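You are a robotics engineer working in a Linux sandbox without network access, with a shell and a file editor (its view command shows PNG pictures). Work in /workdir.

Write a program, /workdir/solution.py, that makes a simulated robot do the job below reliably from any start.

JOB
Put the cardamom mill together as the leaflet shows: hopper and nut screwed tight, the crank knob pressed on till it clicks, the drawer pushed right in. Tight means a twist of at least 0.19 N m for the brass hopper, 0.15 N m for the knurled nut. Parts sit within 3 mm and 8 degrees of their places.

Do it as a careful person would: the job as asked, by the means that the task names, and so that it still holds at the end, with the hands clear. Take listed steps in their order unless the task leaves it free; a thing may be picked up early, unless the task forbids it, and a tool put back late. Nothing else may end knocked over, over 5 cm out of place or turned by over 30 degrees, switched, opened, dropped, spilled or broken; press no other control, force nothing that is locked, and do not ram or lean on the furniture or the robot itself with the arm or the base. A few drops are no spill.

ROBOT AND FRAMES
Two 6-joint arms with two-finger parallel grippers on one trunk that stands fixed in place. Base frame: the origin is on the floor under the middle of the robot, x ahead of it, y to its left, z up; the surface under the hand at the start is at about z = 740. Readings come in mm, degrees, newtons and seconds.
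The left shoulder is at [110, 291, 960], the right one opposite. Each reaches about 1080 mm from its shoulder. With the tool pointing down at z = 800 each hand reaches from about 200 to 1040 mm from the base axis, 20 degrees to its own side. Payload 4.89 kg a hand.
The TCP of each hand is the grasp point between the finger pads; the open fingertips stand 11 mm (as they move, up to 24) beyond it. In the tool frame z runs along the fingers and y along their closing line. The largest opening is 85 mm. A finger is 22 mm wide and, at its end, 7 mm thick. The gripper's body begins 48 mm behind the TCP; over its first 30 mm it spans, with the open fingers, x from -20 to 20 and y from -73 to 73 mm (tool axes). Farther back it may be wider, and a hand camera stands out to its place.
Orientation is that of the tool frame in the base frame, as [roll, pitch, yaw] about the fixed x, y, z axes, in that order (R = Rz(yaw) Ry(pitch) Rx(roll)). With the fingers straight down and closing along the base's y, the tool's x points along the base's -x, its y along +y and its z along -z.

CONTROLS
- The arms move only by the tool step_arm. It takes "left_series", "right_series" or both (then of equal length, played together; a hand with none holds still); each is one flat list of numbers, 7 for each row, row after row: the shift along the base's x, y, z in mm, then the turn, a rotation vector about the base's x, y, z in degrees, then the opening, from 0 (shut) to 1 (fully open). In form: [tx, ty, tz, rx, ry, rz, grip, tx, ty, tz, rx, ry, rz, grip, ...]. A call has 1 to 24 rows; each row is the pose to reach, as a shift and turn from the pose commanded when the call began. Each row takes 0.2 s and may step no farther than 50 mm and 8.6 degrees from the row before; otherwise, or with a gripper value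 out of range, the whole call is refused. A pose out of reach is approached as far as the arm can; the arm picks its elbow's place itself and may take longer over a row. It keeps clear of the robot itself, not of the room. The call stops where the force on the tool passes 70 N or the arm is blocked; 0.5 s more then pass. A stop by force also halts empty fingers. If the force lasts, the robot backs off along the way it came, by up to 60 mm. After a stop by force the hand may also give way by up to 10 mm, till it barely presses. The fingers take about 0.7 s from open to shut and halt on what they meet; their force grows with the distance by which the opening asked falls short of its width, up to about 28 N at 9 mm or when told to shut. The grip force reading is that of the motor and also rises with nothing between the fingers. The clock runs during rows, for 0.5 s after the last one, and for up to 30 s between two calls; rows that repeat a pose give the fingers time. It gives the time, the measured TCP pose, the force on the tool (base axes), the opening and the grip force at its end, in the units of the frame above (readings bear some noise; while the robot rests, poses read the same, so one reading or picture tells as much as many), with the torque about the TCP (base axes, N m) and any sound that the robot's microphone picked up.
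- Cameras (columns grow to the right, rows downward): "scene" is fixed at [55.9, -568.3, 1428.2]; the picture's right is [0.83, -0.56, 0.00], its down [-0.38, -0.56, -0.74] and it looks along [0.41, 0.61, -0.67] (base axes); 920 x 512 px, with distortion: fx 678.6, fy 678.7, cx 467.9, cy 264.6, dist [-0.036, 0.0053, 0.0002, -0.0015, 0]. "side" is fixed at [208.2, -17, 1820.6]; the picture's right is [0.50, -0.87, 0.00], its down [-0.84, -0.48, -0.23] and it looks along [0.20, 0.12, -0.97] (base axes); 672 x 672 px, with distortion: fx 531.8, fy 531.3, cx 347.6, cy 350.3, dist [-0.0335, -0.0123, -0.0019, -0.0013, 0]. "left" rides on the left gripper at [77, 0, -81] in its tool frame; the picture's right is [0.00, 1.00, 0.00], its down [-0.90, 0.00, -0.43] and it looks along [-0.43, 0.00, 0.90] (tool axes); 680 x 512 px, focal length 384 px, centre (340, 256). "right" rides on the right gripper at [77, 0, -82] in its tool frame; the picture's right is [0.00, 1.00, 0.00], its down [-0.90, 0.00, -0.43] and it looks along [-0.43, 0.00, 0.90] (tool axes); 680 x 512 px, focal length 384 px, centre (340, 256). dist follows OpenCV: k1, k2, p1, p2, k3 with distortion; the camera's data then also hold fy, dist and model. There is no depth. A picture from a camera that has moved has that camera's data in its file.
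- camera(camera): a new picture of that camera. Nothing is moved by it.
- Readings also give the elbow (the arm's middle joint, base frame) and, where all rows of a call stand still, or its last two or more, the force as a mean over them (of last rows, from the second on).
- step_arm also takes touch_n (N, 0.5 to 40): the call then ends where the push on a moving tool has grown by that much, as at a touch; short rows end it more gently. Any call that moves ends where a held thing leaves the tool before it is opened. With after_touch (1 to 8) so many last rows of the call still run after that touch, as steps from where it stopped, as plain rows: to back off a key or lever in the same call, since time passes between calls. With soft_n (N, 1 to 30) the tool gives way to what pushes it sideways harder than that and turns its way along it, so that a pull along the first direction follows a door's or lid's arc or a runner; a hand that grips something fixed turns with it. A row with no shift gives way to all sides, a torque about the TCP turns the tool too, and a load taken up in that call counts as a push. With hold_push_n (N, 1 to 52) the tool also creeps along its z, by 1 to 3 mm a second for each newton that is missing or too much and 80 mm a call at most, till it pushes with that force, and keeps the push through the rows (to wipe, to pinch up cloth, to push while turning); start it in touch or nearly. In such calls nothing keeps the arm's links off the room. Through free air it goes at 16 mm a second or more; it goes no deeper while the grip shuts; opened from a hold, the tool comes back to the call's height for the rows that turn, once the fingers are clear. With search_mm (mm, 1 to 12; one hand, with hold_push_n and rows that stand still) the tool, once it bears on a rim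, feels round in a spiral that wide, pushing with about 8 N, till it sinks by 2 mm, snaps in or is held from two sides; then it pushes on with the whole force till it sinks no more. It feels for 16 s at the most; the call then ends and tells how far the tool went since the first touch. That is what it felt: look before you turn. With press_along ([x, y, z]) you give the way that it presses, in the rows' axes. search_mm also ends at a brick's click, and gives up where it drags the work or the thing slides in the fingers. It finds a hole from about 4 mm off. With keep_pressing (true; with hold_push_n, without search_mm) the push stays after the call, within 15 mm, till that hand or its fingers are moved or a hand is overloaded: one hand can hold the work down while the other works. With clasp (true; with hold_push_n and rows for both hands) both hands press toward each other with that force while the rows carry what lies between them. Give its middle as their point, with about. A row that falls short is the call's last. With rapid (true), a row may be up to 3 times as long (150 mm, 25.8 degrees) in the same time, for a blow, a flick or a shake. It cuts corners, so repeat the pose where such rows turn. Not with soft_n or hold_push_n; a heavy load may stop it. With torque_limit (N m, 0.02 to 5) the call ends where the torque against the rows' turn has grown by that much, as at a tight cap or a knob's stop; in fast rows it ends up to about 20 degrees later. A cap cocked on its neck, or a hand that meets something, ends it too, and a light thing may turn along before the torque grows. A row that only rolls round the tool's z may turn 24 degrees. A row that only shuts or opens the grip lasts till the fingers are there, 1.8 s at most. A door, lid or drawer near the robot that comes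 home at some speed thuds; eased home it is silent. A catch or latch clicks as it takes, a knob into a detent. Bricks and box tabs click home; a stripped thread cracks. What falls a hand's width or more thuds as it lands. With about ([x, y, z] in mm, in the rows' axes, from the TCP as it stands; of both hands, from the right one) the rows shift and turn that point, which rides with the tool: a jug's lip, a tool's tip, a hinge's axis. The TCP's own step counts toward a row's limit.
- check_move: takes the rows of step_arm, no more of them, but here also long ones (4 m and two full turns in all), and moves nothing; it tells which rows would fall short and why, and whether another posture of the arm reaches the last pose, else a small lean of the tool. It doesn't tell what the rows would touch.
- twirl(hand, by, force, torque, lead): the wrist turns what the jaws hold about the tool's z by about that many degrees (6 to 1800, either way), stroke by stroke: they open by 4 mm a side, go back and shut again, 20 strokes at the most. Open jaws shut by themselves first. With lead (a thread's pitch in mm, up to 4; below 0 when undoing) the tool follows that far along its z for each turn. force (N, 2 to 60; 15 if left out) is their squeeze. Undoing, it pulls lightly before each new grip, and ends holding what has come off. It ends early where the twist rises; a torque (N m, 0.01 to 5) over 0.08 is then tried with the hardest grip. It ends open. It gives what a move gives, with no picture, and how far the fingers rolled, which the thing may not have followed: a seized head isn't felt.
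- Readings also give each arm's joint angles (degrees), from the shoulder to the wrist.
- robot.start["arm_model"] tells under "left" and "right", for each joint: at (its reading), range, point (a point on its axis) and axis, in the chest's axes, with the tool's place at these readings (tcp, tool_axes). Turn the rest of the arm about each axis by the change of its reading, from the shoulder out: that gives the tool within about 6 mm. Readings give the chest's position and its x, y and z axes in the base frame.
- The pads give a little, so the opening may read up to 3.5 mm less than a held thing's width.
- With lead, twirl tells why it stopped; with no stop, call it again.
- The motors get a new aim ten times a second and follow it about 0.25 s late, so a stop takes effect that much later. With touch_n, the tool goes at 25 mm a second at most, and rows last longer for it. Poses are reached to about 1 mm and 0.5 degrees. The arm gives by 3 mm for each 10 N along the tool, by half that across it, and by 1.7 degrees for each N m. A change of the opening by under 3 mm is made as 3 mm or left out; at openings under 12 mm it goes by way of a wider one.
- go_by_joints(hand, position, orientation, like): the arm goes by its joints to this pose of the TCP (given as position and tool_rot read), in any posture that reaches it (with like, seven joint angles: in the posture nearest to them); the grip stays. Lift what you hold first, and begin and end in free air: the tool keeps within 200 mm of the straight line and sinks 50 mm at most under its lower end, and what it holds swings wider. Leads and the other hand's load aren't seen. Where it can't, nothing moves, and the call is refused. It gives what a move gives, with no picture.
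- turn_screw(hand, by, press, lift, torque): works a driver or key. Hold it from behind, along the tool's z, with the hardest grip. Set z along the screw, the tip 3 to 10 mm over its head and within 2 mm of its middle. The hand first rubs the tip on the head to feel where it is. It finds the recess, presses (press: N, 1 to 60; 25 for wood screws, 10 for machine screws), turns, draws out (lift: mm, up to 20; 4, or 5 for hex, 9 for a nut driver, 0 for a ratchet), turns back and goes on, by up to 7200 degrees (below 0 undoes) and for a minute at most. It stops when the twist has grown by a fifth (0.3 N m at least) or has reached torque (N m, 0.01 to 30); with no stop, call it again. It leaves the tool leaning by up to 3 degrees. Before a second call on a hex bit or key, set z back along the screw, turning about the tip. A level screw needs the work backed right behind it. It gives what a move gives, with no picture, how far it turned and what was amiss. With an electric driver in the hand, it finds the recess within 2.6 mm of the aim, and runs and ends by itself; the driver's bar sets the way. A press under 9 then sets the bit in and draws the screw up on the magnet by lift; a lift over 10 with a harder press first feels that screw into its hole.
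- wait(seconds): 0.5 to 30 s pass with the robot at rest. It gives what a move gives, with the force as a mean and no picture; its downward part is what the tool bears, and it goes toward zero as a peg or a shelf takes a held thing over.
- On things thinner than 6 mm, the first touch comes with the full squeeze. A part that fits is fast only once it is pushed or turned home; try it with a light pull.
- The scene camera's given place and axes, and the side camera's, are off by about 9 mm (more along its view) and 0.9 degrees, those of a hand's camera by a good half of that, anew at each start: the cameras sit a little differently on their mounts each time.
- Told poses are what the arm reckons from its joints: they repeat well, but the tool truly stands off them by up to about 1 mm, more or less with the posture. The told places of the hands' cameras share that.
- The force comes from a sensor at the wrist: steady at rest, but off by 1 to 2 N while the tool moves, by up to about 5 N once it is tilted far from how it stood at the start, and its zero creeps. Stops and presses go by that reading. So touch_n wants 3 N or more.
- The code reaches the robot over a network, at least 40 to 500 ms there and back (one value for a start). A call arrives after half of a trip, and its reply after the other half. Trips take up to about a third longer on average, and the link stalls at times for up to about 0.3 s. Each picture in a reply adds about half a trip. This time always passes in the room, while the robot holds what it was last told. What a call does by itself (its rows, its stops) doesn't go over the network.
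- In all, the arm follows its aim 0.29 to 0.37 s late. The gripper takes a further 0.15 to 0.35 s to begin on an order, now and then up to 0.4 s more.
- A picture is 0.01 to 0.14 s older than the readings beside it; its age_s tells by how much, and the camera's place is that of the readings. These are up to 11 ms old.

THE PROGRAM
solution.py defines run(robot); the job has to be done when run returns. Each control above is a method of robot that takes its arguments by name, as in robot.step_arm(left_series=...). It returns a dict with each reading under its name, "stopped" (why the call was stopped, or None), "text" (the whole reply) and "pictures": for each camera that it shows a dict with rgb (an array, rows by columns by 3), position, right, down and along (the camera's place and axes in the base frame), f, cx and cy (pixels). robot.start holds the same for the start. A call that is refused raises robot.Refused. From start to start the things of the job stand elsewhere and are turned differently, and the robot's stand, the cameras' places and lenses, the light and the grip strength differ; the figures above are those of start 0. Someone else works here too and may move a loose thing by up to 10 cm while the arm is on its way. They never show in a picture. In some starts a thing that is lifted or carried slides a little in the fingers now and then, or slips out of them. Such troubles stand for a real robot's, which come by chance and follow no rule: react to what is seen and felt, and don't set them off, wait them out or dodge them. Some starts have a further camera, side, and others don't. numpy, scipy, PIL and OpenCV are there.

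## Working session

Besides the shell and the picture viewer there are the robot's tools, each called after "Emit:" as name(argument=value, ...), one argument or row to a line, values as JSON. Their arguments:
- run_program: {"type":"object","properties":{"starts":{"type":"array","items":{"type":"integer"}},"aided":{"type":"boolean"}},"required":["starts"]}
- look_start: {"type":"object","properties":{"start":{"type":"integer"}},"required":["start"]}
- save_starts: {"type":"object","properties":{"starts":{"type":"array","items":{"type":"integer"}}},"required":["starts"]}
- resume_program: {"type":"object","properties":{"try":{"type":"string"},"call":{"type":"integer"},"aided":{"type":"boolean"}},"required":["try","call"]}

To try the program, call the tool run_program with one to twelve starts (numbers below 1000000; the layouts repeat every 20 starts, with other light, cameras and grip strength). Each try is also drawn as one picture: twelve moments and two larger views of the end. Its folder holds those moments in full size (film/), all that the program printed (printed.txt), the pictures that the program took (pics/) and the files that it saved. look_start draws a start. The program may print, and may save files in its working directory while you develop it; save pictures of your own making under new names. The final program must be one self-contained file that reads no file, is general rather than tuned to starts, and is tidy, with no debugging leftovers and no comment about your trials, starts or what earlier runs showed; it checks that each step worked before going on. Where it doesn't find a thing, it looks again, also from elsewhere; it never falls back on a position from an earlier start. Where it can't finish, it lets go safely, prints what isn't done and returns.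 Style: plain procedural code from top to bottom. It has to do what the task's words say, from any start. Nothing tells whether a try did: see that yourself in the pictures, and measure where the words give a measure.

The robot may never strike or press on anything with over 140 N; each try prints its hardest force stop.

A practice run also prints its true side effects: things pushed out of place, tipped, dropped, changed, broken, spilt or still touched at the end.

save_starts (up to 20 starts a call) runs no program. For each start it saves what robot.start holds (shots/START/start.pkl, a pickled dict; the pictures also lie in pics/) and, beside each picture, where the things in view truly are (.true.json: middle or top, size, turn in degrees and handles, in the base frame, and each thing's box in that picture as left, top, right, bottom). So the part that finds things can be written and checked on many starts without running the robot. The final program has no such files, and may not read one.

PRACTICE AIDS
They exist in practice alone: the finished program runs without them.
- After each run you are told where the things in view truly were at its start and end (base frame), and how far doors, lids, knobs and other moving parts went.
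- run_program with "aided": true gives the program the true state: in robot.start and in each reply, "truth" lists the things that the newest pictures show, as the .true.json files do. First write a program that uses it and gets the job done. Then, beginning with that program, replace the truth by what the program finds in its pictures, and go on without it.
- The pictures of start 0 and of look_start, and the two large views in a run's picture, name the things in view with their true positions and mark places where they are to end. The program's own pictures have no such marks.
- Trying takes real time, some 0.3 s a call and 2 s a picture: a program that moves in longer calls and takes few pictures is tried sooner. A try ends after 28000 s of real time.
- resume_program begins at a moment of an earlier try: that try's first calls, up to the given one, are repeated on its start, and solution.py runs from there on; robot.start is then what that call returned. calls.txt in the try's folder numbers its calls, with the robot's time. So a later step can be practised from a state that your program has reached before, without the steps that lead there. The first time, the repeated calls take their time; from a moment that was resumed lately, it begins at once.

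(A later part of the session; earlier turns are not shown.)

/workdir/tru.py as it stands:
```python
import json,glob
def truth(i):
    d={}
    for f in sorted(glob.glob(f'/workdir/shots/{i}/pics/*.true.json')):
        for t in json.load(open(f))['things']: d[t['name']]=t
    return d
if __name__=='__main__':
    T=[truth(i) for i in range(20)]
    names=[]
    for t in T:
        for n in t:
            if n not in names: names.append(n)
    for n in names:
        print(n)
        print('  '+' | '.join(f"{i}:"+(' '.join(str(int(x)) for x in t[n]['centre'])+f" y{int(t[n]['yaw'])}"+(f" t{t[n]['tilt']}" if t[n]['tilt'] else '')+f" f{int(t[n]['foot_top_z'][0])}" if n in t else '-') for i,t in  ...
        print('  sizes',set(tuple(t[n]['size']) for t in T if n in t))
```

```bash
cd /workdir && sed -n 401,820p src/i_job*
```

```text
    level, base, offset, tries = top, np.zeros(3), np.zeros(3), [*np.multiply(SIDEWAYS, spread), (0, 0, 0)]
    while tries:
        last, offset = offset, base + tries.pop(0)
        move(hand, at(level + 8, last), at(level + 8, offset), at(level + 3, offset), step=10)
        reached = sink(level + 1, offset)
        if reached < enough:
            return True
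        if reached < level - 3:
            keyed = abs(reached - places["cabinet"][2, 3] - KEYS.get(name, 0)) < 3
            level, base, tries = reached, offset, [*(TWISTS if keyed else SIDEWAYS[1:]), (0, 0, 0)]
    if reached < min(top - 20, seat[2, 3] + MOST_FALL.get(name, 0)):
        return True
    move(hand, at(level + 8, offset), at(top + 14, offset), step=10)
    return False


def slide_in(hand, spread):
    """Starts the held drawer into its opening. Tells whether it went in."""
    cabinet, grip = places["cabinet"], inv(state["held"][hand][1])
    for x, z, _ in SIDEWAYS[:7]:
        start, end = (cabinet @ shift(x * spread, 0, z) @ place @ grip for place in LANE)
        move(hand, shift(0, 0, 4) @ start, start, step=10)
        feel(hand, end, touch=6)
        reached = (inv(cabinet) @ tool(hand) @ inv(grip))[:3, 3]
        log('slide', reached, 'F', force(hand))  # DEV
        if reached[1] > -64:
            return True
        move(hand, start, step=10)
    return False


def put_on(name):
    """Brings the part to the mill and lowers or slides it into place; the hand still holds it then."""
    hand, seat = fetch(name)
    stage(name + ' put')  # DEV
    for spread in (1, 2, 1.5):
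        travel(hand, hover(name, seat, inv(state["held"][hand][1])))
        views = [look(hand)]
        refit_held(hand, views[0])
        if name == "knob":
            find_crank(views)
        else:
            refit_cabinet(views)
        if name not in ("shaft", "knob", "drawer"):
            shaft = find_shaft(views)
        seat = max(seats(name), key=lambda other: other[:3, 0] @ seat[:3, 0])
        if name == "shaft":  # it may have rolled in the fingers, and any turn will do
            seat[:3, :3] = rot(Z * heading((tool(hand) @ state["held"][hand][1])[:3, 0]))
        if name == "knob":
            mouth = apply(places["crank"], [70, 0, 23.5])[:2]
        elif name in ("shaft", "hopper", "drawer"):
            mouth = seat[:2, 3].copy()
        else:
            mouth = apply(shaft, Z * 129.5)[:2]
        if name in ("crank", "washer", "nut"):
            seat[:2, 3] = apply(shaft, Z * (SEATS[name] - SEATS["shaft"]))[:2]
        state["fast"].discard(name)
        went = slide_in(hand, spread) if name == "drawer" else lower(hand, name, seat, mouth, spread)
        if went:
            pose = tool(hand) @ state["held"][hand][1]
            places[name] = frame((pose if name == "drawer" else seat)[:3, 3], rot(Z * heading(pose[:3, 0])))
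            mounted[name] = inv(places["cabinet"]) @ places[name]
            return
    state["doubt"] = True
    raise Trouble(f"the {name} won't go on")


def view_mill():
    """Looks from both sides at where the hand has just worked."""
    views = study(state["hand"], state["aim"][state["hand"]])
    refit_cabinet(views)
    return views


def inspect(name):
    """Tells whether the part on the mill is on its seat. If it has to be taken again, it no longer counts as mounted."""
    stage(name + ' inspect')  # DEV
    views = view_mill()
    if name in ("crank", "nut", "knob"):
        find_crank(views)
    cabinet, pose = places["cabinet"], places[name]
    seat, way = frame([*pose[:2, 3], cabinet[2, 3] + SEATS[name]], pose[:3, :3]), Z
    starts, most, slack = [seat], entry(name, seat) - seat[2, 3] + 3, (1, 1, 2, 2, 2, 5)
    if name == "drawer":
        seat, way = cabinet @ SHUT, -cabinet[:3, 1]
        starts, most, slack = [seat], 64, (2, 2, 0.5, 1, 1, 2)
    elif name == "shaft":
        starts = [find_shaft(views)]
    elif name in ("washer", "nut"):
        starts = [shift(2 * x, 2 * y) @ seat for x, y, _ in SIDEWAYS[:5]]
    poses = [frame(way * far) @ start for start in starts for far in np.arange(0, most, 3.5)]
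    pose, score = scan(name, poses, views, slack=slack, others=neighbours(name, pose))
    far = (pose - seat)[:3, 3] @ way
    log('inspect', name, ps(inv(cabinet) @ pose), 'far %.1f score %.2f' % (far, score))  # DEV
    seated = far < {"crank": 4.5, "washer": 4.5, "drawer": 2.2}.get(name, 3)
    if score < 0.3 or not (seated or name in (*SHORT, "drawer")):
        del mounted[name], places[name]
        if score > 0.3:
            note(name, pose)
        raise Trouble(f"the {name} isn't on its seat")
    if name != "shaft":
        note(name, pose)
    return seated


def steady_crank():
    """Sets the left hand's fingers loosely on both sides of the crank, so that the shaft can't turn along."""
    def fork():
        crank = places["crank"]
        for lean in (60, 52, 45):
            pose = pointing(apply(crank, [62, 0, 4]), heading(crank[:3, 0]), lean) @ shift(0, 0, -23)
            if easiest([[pose, pose @ BACK]], [45], all_but("crank"), ["left"])[0]:
                return pose
        raise Trouble("the left hand can't get to the crank")

    set_grip("left", 45)
    travel("left", fork() @ BACK)
    find_crank([look("left")])
    feel("left", fork(), step=5, touch=6)
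    set_grip("left", 18)


def upright_grips(point, turns=(0,)):
    """Options (see easiest) for a hand to stand straight over the point and to turn there."""
    return [[pointing(point, yaw + angle) for angle in turns] for yaw in range(0, 360, 20)]


def grip_on_mill(options, width, things, hands=HANDS):
    """Takes hold at the first pose of the easiest option. Gives the hand and that option."""
    hand, poses = easiest(options, [width, width + SPARE], things, hands)
    use(hand)
    set_grip(hand, width + SPARE)
    travel(hand, shift(0, 0, 40) @ poses[0])
    before = places["cabinet"]
    refit_cabinet([look(hand)])
    poses = [places["cabinet"] @ inv(before) @ pose for pose in poses]
    if not feel(hand, poses[0], step=5, touch=7) or norm((tool(hand) - poses[0])[:3, 3]) < 3:
        set_grip(hand, 0)
    log('grip on mill', hand, opening(hand), (inv(poses[0]) @ tool(hand))[:3, 3], force(hand))  # DEV
    if abs(opening(hand) - width) > 5:
        set_grip(hand, width + SPARE)
        state["doubt"] = True
        raise Trouble("the grip on the mill failed")
    return hand, poses


def tighten(name):
    """Screws the hopper or the nut down. If no hand holds it, one takes it."""
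    stage(name + ' tighten')  # DEV
    hand, (width, _, heights, _) = state["hand"], HOLDS[name][0]
    if hand in state["held"]:
        axis = frame((tool(hand) @ state["held"].pop(hand)[1])[:3, 3])
    else:
        options = upright_grips(apply(places[name], Z * (heights[0] + finger_reach(width))), (0, -80, -160))
        hand = grip_on_mill(options, width, all_but(name), HANDS if name == "hopper" else ["right"])[0]
        axis = frame(tool(hand)[:3, 3])
    if name == "nut":
        steady_crank()
    start = state["aim"][hand]
    angles = np.arange(7.5, np.clip(to_numbers(hand, start)[5] + 100, 16, 181), 7.5)
    play(hand, [axis @ turn(Z, -angle) @ inv(axis) @ start for angle in angles], hold_push_n=5, torque_limit=0.12)
    squeeze, torque, lead = (30, 0.27, 4) if name == "hopper" else (20, 0.22, 1)
    for _ in range(2 if name == "hopper" else 6):
        upright = pointing([*axis[:2, 3], tool(hand)[2, 3]], heading(-tool(hand)[:3, 0]))
        if norm((upright - tool(hand))[:3, 3]) > 1.2 or tilt(tool(hand)) < 178.5:
            set_grip(hand, width + 8)
            move(hand, upright)
        stopped = call("twirl", hand=hand, by=720, force=squeeze, torque=torque, lead=lead)["stopped"]
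        state["aim"][hand], state["grip"][hand] = tool(hand), opening(hand)
        log('twirl', (inv(places["cabinet"]) @ tool(hand))[:3, 3], to_numbers(hand, tool(hand))[3:], stopped, state["now"]["text"].splitlines()[-3:-1])  # DEV
        if stopped:
            break
    slipped = re.search(r"at about ([\d.]+) N m", stopped or "")
    if "torque" in (stopped or "") or slipped and float(slipped[1]) > torque - 0.04:
        state["fast"].add(name)
    set_grip(hand, width + SPARE)
    if name == "nut":
        set_grip("left", 45)
        move("left", state["aim"]["left"] @ BACK)
        park("left")


def press_knob():
    """Presses the knob down with the shut fingertips until it clicks."""
    stage('knob press')  # DEV
    hand, poses = easiest(upright_grips(apply(places["knob"], Z * (48 + finger_reach(0)))), [0], places)
    use(hand)
    if opening(hand) > 3:
        travel(hand, shift(0, 0, 30) @ poses[0])
    set_grip(hand, 0)
    travel(hand, poses[0])
    rest = force(hand)[2]
    feel(hand, shift(0, 0, -22) @ poses[0], touch=4)
    for _ in range(16):
        if "knob" in state["fast"] or force(hand)[2] - rest > 52:
            break
        play(hand, [shift(0, 0, -2.5) @ state["aim"][hand]] * 3)
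    log('pressed', force(hand))  # DEV
    move(hand, poses[0], step=20)


def pushes(cabinet, out):
    """Options (see easiest) for the shut fingers to push the drawer home from this far out."""
    options = []
    for lean in (10, 20, 0, 30):
        for sign in (-1, 1):
            yaw = heading(-sign * cabinet[:3, 1])
            options.append([pointing(apply(cabinet, [0, y, 25]), yaw, sign * lean) @ shift(0, 0, -finger_reach(0))
                            for y in (-out - 76, -72)])
    return options


def push_drawer():
    """Pushes the drawer in by its knob until it stops."""
    stage('drawer push')  # DEV
    cabinet = places["cabinet"]
    hand, poses = easiest(pushes(cabinet, -(inv(cabinet) @ places["drawer"])[1, 3]), [0], all_but("drawer"))
    use(hand)
    travel(hand, shift(0, 0, 60) @ poses[0])
    set_grip(hand, 0)
    if not feel(hand, poses[0], step=5, touch=5):
        feel(hand, poses[1], touch=7)
    log('pushed', apply(inv(cabinet) @ tool(hand), Z * 24), force(hand))  # DEV
    move(hand, frame(cabinet[:3, 1] * -15) @ state["aim"][hand], step=10)
    move(hand, shift(0, 0, 50) @ state["aim"][hand])
    note("drawer", cabinet @ SHUT)


def fit_part(name):
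    """Puts the part on, makes it fast, and checks that it sits where it belongs."""
    need("cabinet")
    if name not in mounted:
        put_on(name)
    if name not in ("hopper", "nut") and state["held"]:
        release(state["hand"])
    for _ in range(3):
        if name in ("hopper", "nut") and name not in state["fast"]:
            tighten(name)
        elif name == "knob" and name not in state["fast"]:
            press_knob()
        elif name == "drawer":
            push_drawer()
        seated = inspect(name)
        if seated and (name in state["fast"] or name not in SHORT):
            return
        if name != "knob":
            state["fast"].discard(name)
    if not seated:
        if name in SHORT and name not in state["fast"] and mounted[name][2, 3] > SEATS[name] + SHORT[name] - 1.5:
            del mounted[name]  # it never took, so it is put on anew
        raise Trouble(f"the {name} won't go home")


def guide(options, width, things):
    """Takes hold at the first pose of the easiest option, goes through its other poses and lets go."""
    hand, poses = grip_on_mill(options, width, things)
    if len(poses) > 1:
        move(hand, *poses[1:], step=8, degrees=5)
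    set_grip(hand, width + SPARE)


def view_crank():
    """Looks from above at the cabinet, the crank and its knob."""
    hand, poses = easiest(upright_grips(apply(places["cabinet"] @ mounted["crank"], [30, 0, 55])), [0], {})
    use(hand)
    views = study(hand, poses[0])
    refit_cabinet(views)
    find_crank(views)
    note("knob", scan("knob", [places["knob"]], views, slack=(1, 1, 1, 1, 1, 5))[0])


def point_crank():
    """Turns the crank by its nut to point as the leaflet shows, and trues it up by its knob."""
    stage('crank turn')  # DEV
    need("cabinet")
    level = shift(0, 0, SEATS["crank"])
    for allowed in (1.3, 1.3, 1.4, 1.7, 2.2, 3.5):
        view_crank()
        cabinet = places["cabinet"]
        angle, miss = -heading(mounted["knob"][:3, 3]), (mounted["knob"] - KNOB)[:2, 3]
        log('crank off by %.1f' % angle, miss)  # DEV
        if norm(miss * [0.6, 1]) < allowed:
            return
        # The crank's weight leans the shaft in its play, so the hand sets it a little the other way.
        if norm(miss) > 7:
            point = apply(cabinet, [-1, 0, SEATS["nut"] + 5 + finger_reach(25.6)])
            guide(upright_grips(point, (0, angle / 2, angle)), 25.6, all_but("nut"))
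        else:
            point = apply(cabinet @ level @ KNOB, [-1.5, 0, 20 + finger_reach(28)])
            guide([[pointing(point, heading(cabinet[:2, :2] @ miss) + side)] for side in (90, -90)], 28, all_but("knob"))
        note("crank", places["cabinet"] @ level)
        note("knob", places["crank"] @ KNOB)
    raise Trouble("the crank won't stay as it should")


def lane_is_free(cabinet):
    """Whether, with the cabinet standing so and the mill on it, a hand can slide the drawer in and push it home."""
    things, start = {**all_but(*HOLDS), "cabinet": cabinet, "hopper": cabinet @ shift(0, 0, 94)}, cabinet @ LANE[0]
    slides = [[start @ grip["pose"], cabinet @ LANE[1] @ grip["pose"]] for grip in grips("drawer", start, 40, 1)]
    return (above(room(all_but(*HOLDS, "cabinet"))[2], apply(start, SHAPES["drawer"]["corners"])).min() > 1
            and easiest(slides, [56], things)[0] and easiest(pushes(cabinet, 52), [0], things)[0])


def place_for_cabinet():
    """The least change of the cabinet's pose that leaves the drawer a way in; None if it needs none, or none helps."""
    cabinet, heights = places["cabinet"], room(all_but("cabinet"))[8]
    if lane_is_free(cabinet):
        return None
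    changes = sorted(itertools.product((0, 20, 40), range(-96, 97, 12)), key=lambda change: change[0] + change[1] ** 2 / 12)
    for back, angle in changes[1:]:
        steps = [cabinet @ shift(0, back * part) @ turn(Z, angle * part) for part in (0.3, 0.65, 1)]
        if min(above(heights, apply(step, SHAPES["cabinet"]["corners"])).min() for step in steps) > -3:
            if lane_is_free(steps[-1]) and lane_is_free(steps[-1] @ shift(0, -4)):
                return steps[-1]
    return None


def ready_cabinet():
    """Finds the cabinet and its front, and shifts it a little if the drawer would have no way in."""
    for _ in range(3):
        need("cabinet")
        stage('cabinet')  # DEV
        views = []
        for front in (places["cabinet"], places["cabinet"] @ turn(Z, 180)):
            options = [[pointing(apply(front, [0, -out, up]), heading(front[:3, 1]) + angle)]
                       for out, up in ((110, 150), (60, 170), (0, 200)) for angle in (0, -25, 25)]
            hand, poses = easiest(options, [85], places)
            if hand:
                use(hand)
                set_grip(hand, 85)
                travel(hand, poses[0])
                views.append(look(hand))
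        refit_cabinet(views)
        cabinet = fit_turns("cabinet", places["cabinet"], views + state["views"], slack=(1, 1, 1, 0.02, 0.02, 1))[0]
        cabinet = fit(SHAPES["cabinet"], cabinet, views, (1, 1, 1, 0.02, 0.02, 1))[0]
        log('cabinet', ps(cabinet))  # DEV
        note("cabinet", cabinet)
        goal = place_for_cabinet()
        if goal is None:
            return
        log('shift cabinet by', ps(inv(cabinet) @ goal))  # DEV
        collar = [pointing(Z * (78 + finger_reach(48.6)), yaw) for yaw in (0, 180, 30, 210, -30, 150)]
        way = cabinet, shift(0, 0, 4) @ cabinet, shift(0, 0, 4) @ goal, goal
        guide([[pose @ grip for pose in way] for grip in collar], 48.6, all_but("cabinet"))
        note("cabinet", goal)
        state["views"] = []


# ---------------------------------------------------------------- the job

def start_afresh(robot):
    """Sets up the record of the robot, with nothing known of the table yet."""
    places.clear()
    mounted.clear()
    state.update(
        robot=robot,
        now=dict(robot.start),                       # the newest readings
        hand="right",                                # the hand at work
        grip=dict.fromkeys(HANDS, 85.0),             # the opening asked of each hand
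        held={},                                     # what a hand holds, and its pose in the tool's frame
        mount=dict.fromkeys(HANDS, NOMINAL_MOUNT),   # each camera's pose in the tool's frame
        grey={},                                     # the table's colour in each camera
        surveys=0,                                   # how often the table has been looked over
        first=([], {}),                              # the views and places from the first time
        doubt=True,                                  # whether it has to be looked over now
        barred=[],                                   # poses that a hand couldn't get to
        stuck=set(),                                 # parts for which no grip was found
        fast=set(),                                  # parts that were felt to be tight or heard to click
    )
    state["aim"] = {hand: tool(hand) for hand in HANDS}


def run(robot):
    start_afresh(robot)
    steps = ["cabinet", *list(SEATS)[:-1], "crank's direction", "drawer", "last check of the crank"]
    steps = dev_steps(steps)  # DEV
    failures = 0
    while steps and failures < 12:
        try:
            if failures:
                let_go()
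            if steps[0] == "cabinet":
                ready_cabinet()
            elif steps[0] in SEATS:
                fit_part(steps[0])
            else:
                point_crank()
            steps, failures = steps[1:], 0
            dev_done(steps)  # DEV
        except Exception as trouble:
            print(f"{steps[0]}: {trouble}")
            state["doubt"] |= not isinstance(trouble, Trouble)
            dev_trace(trouble)  # DEV
            log('TROUBLE', steps[0], trouble)  # DEV
            failures += 1
            failures += dev_fail()  # DEV
    for _ in range(3):
        try:
            let_go()
            break
        except Exception as trouble:
            print(f"letting go: {trouble}")
    steps += [f"{name} made fast" for name in SHORT if name not in state["fast"] and name not in steps]
    print("Not done: " + ", ".join(steps) if steps else "The mill is put together.")
```

```bash
cd /workdir && cat ed.py t23.py && cat devhooks.py | head -80 && cat dev.py | head -60
```

```text
def sub(p,old,new,n=1):
    s=open(p).read()
    assert s.count(old)>=1,(p,old)
    assert n!=1 or s.count(old)==1,(p,old,s.count(old))
    open(p,'w').write(s.replace(old,new))
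def between(p,a,b,new):
    s=open(p).read();i=s.index(a);j=s.index(b,i+1) if b else len(s)
    open(p,'w').write(s[:i]+new+s[j:])
C,D,E_,F,G,H,J=['src/'+x+'.py' for x in 'c_models d_fit e_arm f_cal g_find h_plan i_job'.split()]
"""search in a later survey: t23.py dir name firstview surveys"""
from dev import *
import sys
d,name=sys.argv[1:3];name=name.replace('_',' ')
QUIET[0]=1
V0=views(d,nums=range(1,13));state['grey'].clear()
V13=views(d,nums=[13,14]);P0=V13[0]['places'];SHAPES['leaflet']=V13[0]['leaflet']
for h in HANDS: calibrate(h,[v for v in V0 if v['hand']==h])
state['first']=V0,P0;QUIET[0]=0
for i,n0 in enumerate(map(int,sys.argv[3:])):
    t0=time.time();V=views(d,nums=range(n0,n0+12));places.clear();places.update(V[0]['places']);places.pop(name,None);mounted.clear();mounted.update(V[0]['mounted'])
    layer=edge_layers(V,V0)
    for s in (2,4):
        state['surveys']=s
        print('##',name,n0,s,end=' ');search(name,V,layer,np.add([0,10,18],TABLE));print('  %.0fs'%(time.time()-t0),flush=True)
    if os.environ.get('AT'):
        at=np.array(eval(os.environ['AT']))
        for only in (True,False):
            C=candidates(name,(0,90),functools.partial(layer,only_new=only),np.add([0,10,18],TABLE),200)
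            for k,p in enumerate(C):
                if norm((apply(p,SHAPES[name]['middle'])-at)[:2])<9: print(only,k,apply(p,SHAPES[name]['middle']),ps(p),fit(SHAPES[name],p,seeing(V,p,SHAPES[name]),(4,4,3,10,10,10))[1])
import pickle, time, os, json
np.set_printoptions(precision=2,suppress=True,linewidth=250)
DEVN=[0,0,0];DEVT=time.process_time()
def dev_saw(hand,picture,view):
    DEVN[0]+=1;view['n']=DEVN[0]
    d=dict(f=picture['f'],cx=picture['cx'],cy=picture['cy'],jpg=cv2.imencode('.png',picture['rgb'])[1],tool=view['tool'],hand=hand,opening=opening(hand),mount=state['mount'][hand],held=dict(state['held']),clock=state['now']['clock'],tag=state.get('tag'),grey=state['grey'].get(hand),places=dict(places),mounted=dict(mounted),leaflet=SHAPES.get('leaflet'))
    pickle.dump(d,open(f'v{DEVN[0]:03d}_{hand}_{state.get("tag")}.pkl','wb'))
def log(*a):
    with open('log.txt','a') as f: print('[%.0f v%d c%d]'%(state['now']['clock'],DEVN[0],DEVN[1]),*a,file=f)
def stage(t): state['tag']=t.replace(' ','_');log('==',t,'cpu %.0f'%(time.process_time()-DEVT))
def ps(T): return f"{T[:3,3]} yaw {heading(T[:3,0]):.1f} tilt {T[:2,2]*57.3}"
def dev_call(control,arguments,reply):
    DEVN[1]+=1
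    extra=[l[:200] for l in reply['text'].split('\n') if l and not l.startswith(('clock','left_','right_','chest','right joints','left joints','stopped','fingers rolled','strokes','the commanded pose now','hardest press','stops so far'))]
    s=reply['stopped']
    if extra or (s and 'changed by as much as was asked' not in s): log('   call',control,s,extra)
def dev_steps(steps): return steps
def dev_done(steps): pass
def dev_fail():
    DEVN[2]+=1
    return 12*(DEVN[2]>=MAXFAIL)
MAXFAIL=22
def dev_trace(e):
    import traceback
    if not isinstance(e,Trouble): log('TROUBLE CRASH',traceback.format_exc().replace('\n',' // '))
import glob,pickle,os,time,json,functools,itertools,re
import numpy as np, cv2
from scipy.spatial.transform import Rotation
from scipy.ndimage import maximum_filter1d
from geo import tile
from tru import truth
np.set_printoptions(precision=2,suppress=True,linewidth=200)
for f in sorted(glob.glob('/workdir/src/*.py')): exec(compile(open(f).read(),f,'exec'))
NAMES={'cabinet':'mill cabinet','shaft':'mill shaft','cone burr':'cone burr','ring burr':'ring burr','hopper':'brass hopper','bearing ring':'bearing ring','lid':'hopper lid','crank':'crank arm','washer':'thick washer','nut':'knurled nut','knob':'crank knob','drawer':'mill drawer','draining board':'draining board','bamboo board':'bamboo board'}
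QUIET=[0]
state.update(held={},grey={},fast=set(),stuck=set(),doubt=False,breadth=600,barred=[],heard='',hand='right',surveys=0,first=([],{}),mount=dict.fromkeys(HANDS,NOMINAL_MOUNT))
def stage(t): pass
def log(*a):
    if not QUIET[0]: print(*a)
def ps(T): return f"{T[:3,3]} yaw {heading(T[:3,0]):.1f} tilt {T[:2,2]*57.3}"
def views(d,pat='*',nums=None):
    out=[]
    for f in sorted(glob.glob(f'{d}/v*{pat}*.pkl')):
        n=int(os.path.basename(f)[1:4])
        if nums is not None and n not in nums: continue
        v=pickle.load(open(f,'rb'));v['rgb']=cv2.imdecode(v['jpg'],1);state['mount'][v['hand']]=v['mount'];state['grey'][v['hand']]=v.get('grey')
        out.append(dict(make_view(v,v['hand'],v['tool'],v['opening']),rgb=v['rgb'],n=n,hand=v['hand'],tag=v['tag'],held=v['held'],opening=v['opening'],clock=v['clock'],places=v.get('places'),mounted=v.get('mounted'),leaflet=v.get('leaflet')))
    return out
def overlay(v,items,c=None,half=None,n=440,dots=True):
    m,T=items[0]
    if c is None: c=apply(T,m['middle'])
    if half is None: half=m['reach']*1.05
    C=v['camera'];a=unit(c-C[:3,3]);r=unit(np.cross(C[:3,1],a))*-1;d=np.cross(a,r)
    g=np.linspace(-half,half,n);P=c+g[None,:,None]*r+g[:,None,None]*d
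    uv=project(v,P).astype(np.float32)
    im=cv2.remap(v['rgb'],uv[...,0],uv[...,1],cv2.INTER_CUBIC)
    im=(255*(im/255.)**0.75).astype(np.uint8)
    if dots:
      for k,(m,T) in enumerate(items):
        p,t=visible_edges(m,T,v,[x for j,x in enumerate(items) if j!=k]);w=apply(T,p)-C[:3,3]
        w=w*(norm(c-C[:3,3])/(w@a))[:,None]
        for x,y in zip((w@r+half)/(2*half)*(n-1),(w@d+half)/(2*half)*(n-1)):
            cv2.circle(im,(int(round(x*8)),int(round(y*8))),8,[(0,255,0),(255,0,255),(0,255,255),(255,255,0)][k%4],-1,cv2.LINE_AA,3)
    return im
```

```bash
cd /workdir && grep -n "washer" runs/033_start150/log.txt | head -50; cat doc.txt
```

```text
29:[56 v12 c17] flips washer [0.6]
30:[56 v12 c17] search washer [ 380.45 -132.43  757.92] yaw -2.2 tilt [ 0.22 -2.79] 0.63 before 0.18 [0.31 0.3 ] [0.01 0.04 0.15]
147:[489 v56 c131] == washer pick cpu 75
148:[497 v58 c133] flips washer [0.58]
149:[497 v58 c133] close washer [ 380.2  -133.08  758.11] yaw -8.4 tilt [1.45 3.79] 0.61 unlike 0.9
150:[497 v58 c133] route washer right True pick [ 380.82 -131.47  782.51   -3.8     1.45  -16.51] place [514.68  32.29 934.8    0.    -0.    14.67] 0.25
151:[502 v59 c135] close washer [ 380.21 -132.97  758.16] yaw -6.9 tilt [1.89 2.15] 0.57 unlike 1.8
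152:[507 v59 c137] gripped washer 4.1 off [-0.05  0.35  0.17] F [0.2 0.5 1. ]
153:[510 v59 c139] TROUBLE washer the grip on the washer failed
165:[564 v71 c156] flips washer [0.18]
166:[564 v71 c156] flips washer [0.25]
167:[564 v71 c156] other way washer 0.27 0.28 [ 384.95 -121.95  753.49] yaw -121.0 tilt [ -0.73 -24.22]
168:[564 v71 c156] search washer [ 384.74 -123.24  753.62] yaw -1.8 tilt [14.45  2.18] 0.27 before 0.18 [0.04 0.02 0.02 0.02 0.02] [ 0.18 -0.27 -0.17]
169:[564 v71 c156] TROUBLE washer the washer isn't found
177:[624 v83 c172] flips washer [0.18]
178:[624 v83 c172] flips washer [0.24]
179:[624 v83 c172] other way washer 0.26 0.28 [ 384.94 -120.91  753.34] yaw -80.1 tilt [  8.49 -30.79]
180:[624 v83 c172] search washer [ 385.   -122.14  752.85] yaw 3.0 tilt [ 5.38 -2.53] 0.26 before 0.18 [0.04 0.04 0.01 0.01 0.01] [ 0.18 -0.27 -0.14]
181:[624 v83 c172] TROUBLE washer the washer isn't found
189:[683 v95 c189] flips washer [0.22]
190:[683 v95 c189] flips washer [0.26]
191:[683 v95 c189] other way washer 0.31 0.29 [ 385.4  -121.69  753.53] yaw -99.4 tilt [  1.96 -23.43]
192:[683 v95 c189] search washer [ 384.82 -121.79  751.14] yaw 0.1 tilt [  7.23 -12.22] 0.31 before 0.18 [0.05 0.03 0.03 0.01 0.  ] [ 0.18 -0.27 -0.11]
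193:[683 v95 c189] TROUBLE washer the washer isn't found
201:[740 v107 c205] flips washer [0.21]
202:[740 v107 c205] flips washer [0.25]
203:[740 v107 c205] other way washer 0.30 0.29 [ 385.1  -121.59  752.82] yaw -80.1 tilt [  4.03 -28.28]
204:[740 v107 c205] search washer [ 384.77 -121.71  751.11] yaw 1.3 tilt [ 10.05 -15.45] 0.30 before 0.18 [0.06 0.04 0.02 0.01 0.01] [ 0.18 -0.28 -0.13]
205:[740 v107 c205] TROUBLE washer the washer isn't found
213:[797 v119 c221] flips washer [0.2]
214:[797 v119 c221] flips washer [0.25]
215:[797 v119 c221] other way washer 0.29 0.28 [ 385.35 -121.45  753.17] yaw -79.5 tilt [  7.64 -27.75]
216:[797 v119 c221] search washer [ 384.45 -121.42  751.09] yaw 4.0 tilt [ 14.16 -15.5 ] 0.29 before 0.18 [0.05 0.04 0.02 0.01 0.01] [ 0.18 -0.28 -0.2 ]
217:[797 v119 c221] TROUBLE washer the washer isn't found
225:[854 v131 c237] flips washer [0.23]
226:[854 v131 c237] flips washer [0.27]
227:[854 v131 c237] other way washer 0.30 0.31 [ 385.41 -120.85  753.29] yaw -99.2 tilt [ -2.   -30.28]
228:[854 v131 c237] search washer [ 385.16 -122.55  754.22] yaw 0.2 tilt [ 5.19 -1.02] 0.30 before 0.18 [0.05 0.04 0.02 0.   0.  ] [ 0.18 -0.27 -0.13]
229:[854 v131 c237] TROUBLE washer the washer isn't found
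237:[911 v143 c253] flips washer [0.21]
238:[911 v143 c253] flips washer [0.2]
239:[911 v143 c253] other way washer 0.28 0.28 [ 384.37 -122.75  754.84] yaw 143.9 tilt [6.61 8.07]
240:[911 v143 c253] search washer [ 384.66 -122.92  754.86] yaw 131.9 tilt [4.34 9.11] 0.28 before 0.18 [0.05 0.04 0.02 0.01 0.01] [ 0.18 -0.27 -0.15]
241:[911 v143 c253] TROUBLE washer the washer isn't found
249:[968 v155 c269] flips washer [0.22]
250:[968 v155 c269] flips washer [0.27]
251:[968 v155 c269] other way washer 0.31 0.30 [ 385.87 -121.21  753.4 ] yaw -120.7 tilt [  3.07 -25.72]
252:[968 v155 c269] search washer [ 385.45 -121.19  751.14] yaw 2.6 tilt [  6.94 -13.55] 0.31 before 0.18 [0.07 0.04 0.02 0.02 0.01] [ 0.18 -0.28 -0.04]
253:[968 v155 c269] TROUBLE washer the washer isn't found
261:[1024 v167 c285] flips washer [0.2]
"""Puts the cardamom mill together in the leaflet's order.

The hand cameras survey the table, and each part is found by fitting the edges of its shape to the pictures.
A grip is chosen that keeps the hand clear where the part lies and at the mill. The part is lowered by touch,
screwed or pressed home where it has to be, and looked at on its seat before the next one is fetched.
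A step that doesn't work out is begun again from a new look.

Lengths are in mm, angles in degrees, and poses are 4 x 4 matrices in the base frame unless said otherwise.
"""
```

```bash
cd /workdir && sed -n 140,166p runs/033_start150/log.txt | cut -c1-260; cat show.py; ls runs/033_start150 | head -20; ls runs/033_start150/film; python3 show.py runs/033_start150 washer 57 58 59 60 61 62 63 64 65
```

```text
[475 v54 c125] shaft tip [  0.41  -0.24 185.49] 80.6 0.55
[482 v54 c127] peck crank [0. 0. 0.] 3 z 160.8 goal 159.6 F [-0.1 -0.1  0.4] lat [-0.12 -0.03]
[483 v54 c128] == crank inspect cpu 73
[489 v56 c131] cabinet [514.62  32.27 738.95] yaw -6.0 tilt [0.02 0.01] 0.63 moved [-0.47  0.48  0.04]
[489 v56 c131] kept/swept | [  4.82  69.92 182.48] 0.53 | [  4.28  71.64 178.25] 0.64
[489 v56 c131] crank [  0.27   0.07 160.51] yaw 86.7 tilt [-0.06  4.66] heading 80.6 0.64
[489 v56 c131] inspect crank [  0.53  -0.71 162.63] yaw 86.9 tilt [0.39 5.68] far 3.0 score 0.64
[489 v56 c131] == washer pick cpu 75
[497 v58 c133] flips washer [0.58]
[497 v58 c133] close washer [ 380.2  -133.08  758.11] yaw -8.4 tilt [1.45 3.79] 0.61 unlike 0.9
[497 v58 c133] route washer right True pick [ 380.82 -131.47  782.51   -3.8     1.45  -16.51] place [514.68  32.29 934.8    0.    -0.    14.67] 0.25
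[502 v59 c135] close washer [ 380.21 -132.97  758.16] yaw -6.9 tilt [1.89 2.15] 0.57 unlike 1.8
[507 v59 c137] gripped washer 4.1 off [-0.05  0.35  0.17] F [0.2 0.5 1. ]
[510 v59 c139] TROUBLE washer the grip on the washer failed
[515 v59 c140] == survey cpu 77
[564 v71 c156] still draining board 0.16 0.1
[564 v71 c156] still bamboo board 0.63 0.2
[564 v71 c156] still cabinet 0.55 0.8
[564 v71 c156] still drawer 0.62 0.5
[564 v71 c156] still knob 0.76 0.5
[564 v71 c156] still nut 0.14 3.5
[564 v71 c156] flips draining board [0.53 0.36]
[564 v71 c156] search draining board [ 415.07 -153.7   737.82] yaw -96.1 tilt [-0.22  0.15] 0.53 before 0.18 [0.27 0.16 0.13 0.1  0.09] [ 0.18 -0.29  0.17]
[564 v71 c156] flips nut [0.59 0.32]
[564 v71 c156] search nut [ 425.1  -156.36  749.78] yaw -0.9 tilt [-2.15  2.21] 0.62 before 0.18 [0.26 0.25 0.15 0.1  0.08] [ 0.22 -1.    0.06]
[564 v71 c156] flips washer [0.18]
[564 v71 c156] flips washer [0.25]
"""usage: show.py dir name nums... : overlay of places[name] (or held) in those views -> /tmp/o.png"""
import sys
from dev import *
d,name=sys.argv[1:3];nums=[int(x) for x in sys.argv[3:]]
ims=[]
for v in views(d,nums=nums):
    if name=='full': ims.append(v['rgb']);continue
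    P=dict(v['places']);P.update({n:v['tool']@h for hand,(n,h) in v['held'].items() if hand==v['hand']})
    items=[(SHAPES[name],P[name])]
    ims+= [overlay(v,items,half=max(45,SHAPES[name]['reach']*1.2),dots=k) for k in (0,1)]
tile(ims,4 if name!='full' else 2,'/tmp/o.png')
calls.txt
film
film.png
log.txt
pics
printed.txt
solution.py
v001_right_survey.pkl
v002_right_survey.pkl
v003_right_survey.pkl
v004_right_survey.pkl
v005_right_survey.pkl
v006_right_survey.pkl
v007_left_survey.pkl
v008_left_survey.pkl
v009_left_survey.pkl
v010_left_survey.pkl
v011_left_survey.pkl
v012_left_survey.pkl
v013_right_cabinet.pkl
00_0s.png
01_40s.png
02_95s.png
03_138s.png
04_197s.png
05_245s.png
06_393s.png
07_489s.png
08_676s.png
09_926s.png
10_1031s.png
11_1150s.pngTraceback (most recent call last):
  File "/workdir/show.py", line 9, in <module>
    items=[(SHAPES[name],P[name])]
                         ~^^^^^^
KeyError: 'washer'
```

View /tmp/o.png

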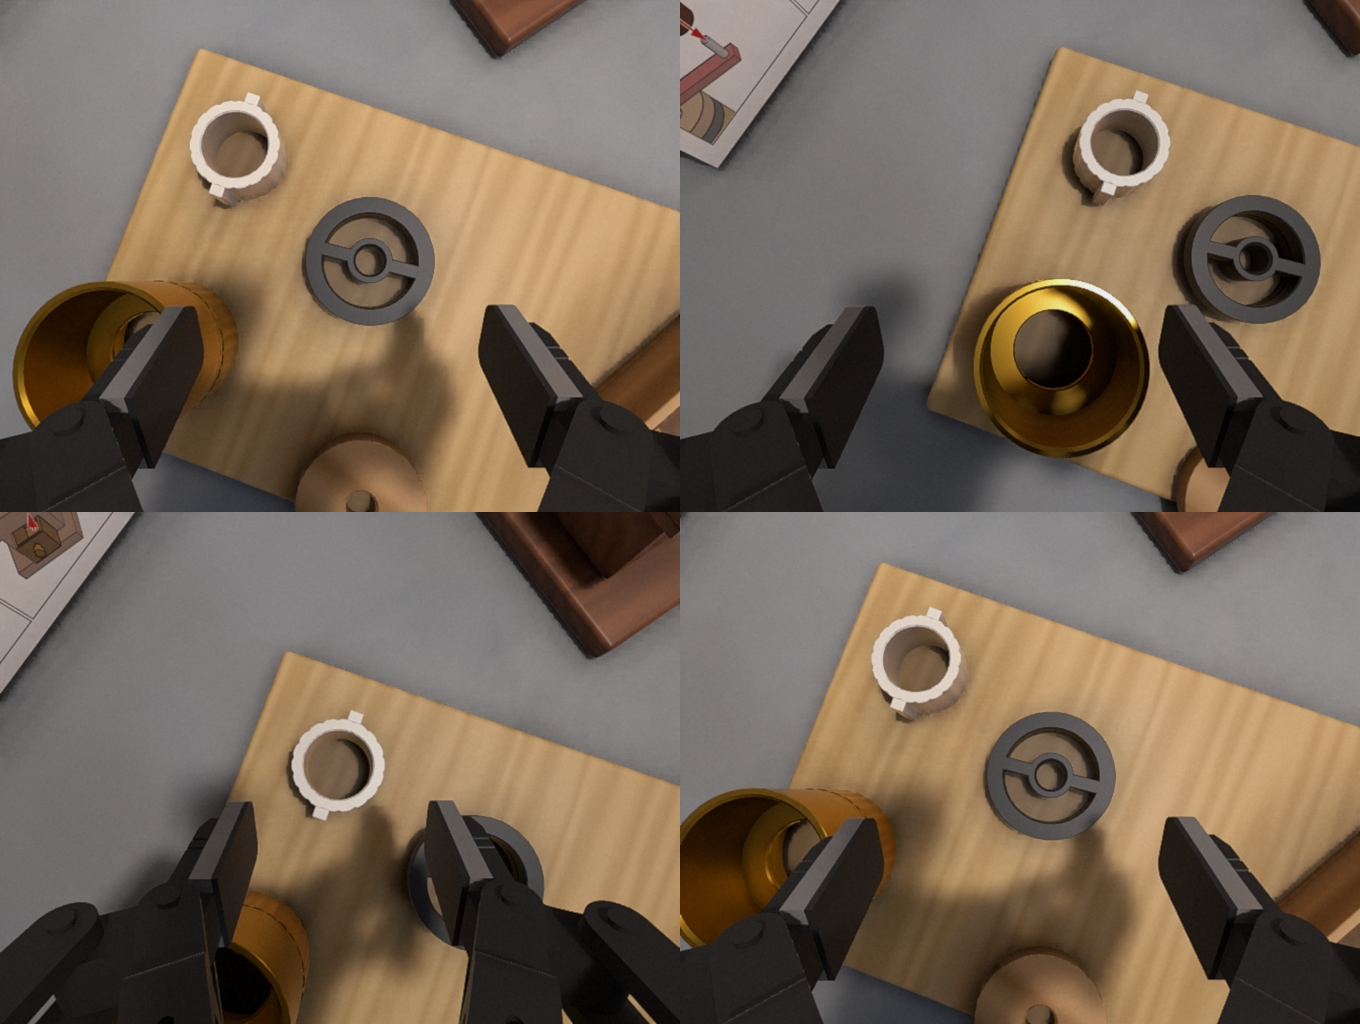

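```bash
cd /workdir && python3 show.py runs/033_start150 full 57 58 59 63 && grep -n "13[4-9]\b" runs/033_start150/calls.txt | head; cat runs/033_start150/printed.txt | tail -5
```

```text
61:61 137.7 s step_arm
134:134 261.5 s step_arm
135:135 261.7 s camera
136:136 263.9 s step_arm
137:137 264.0 s check_move
138:138 266.0 s step_arm
139:139 266.2 s camera
583:583 1138.4 s step_arm
584:584 1139.8 s step_arm
585:585 1139.9 s camera
washer: the washer isn't found
washer: the washer isn't found
washer: the washer isn't found
washer: the washer isn't found
Not done: washer, nut, knob, crank's direction, drawer, last check of the crank
```

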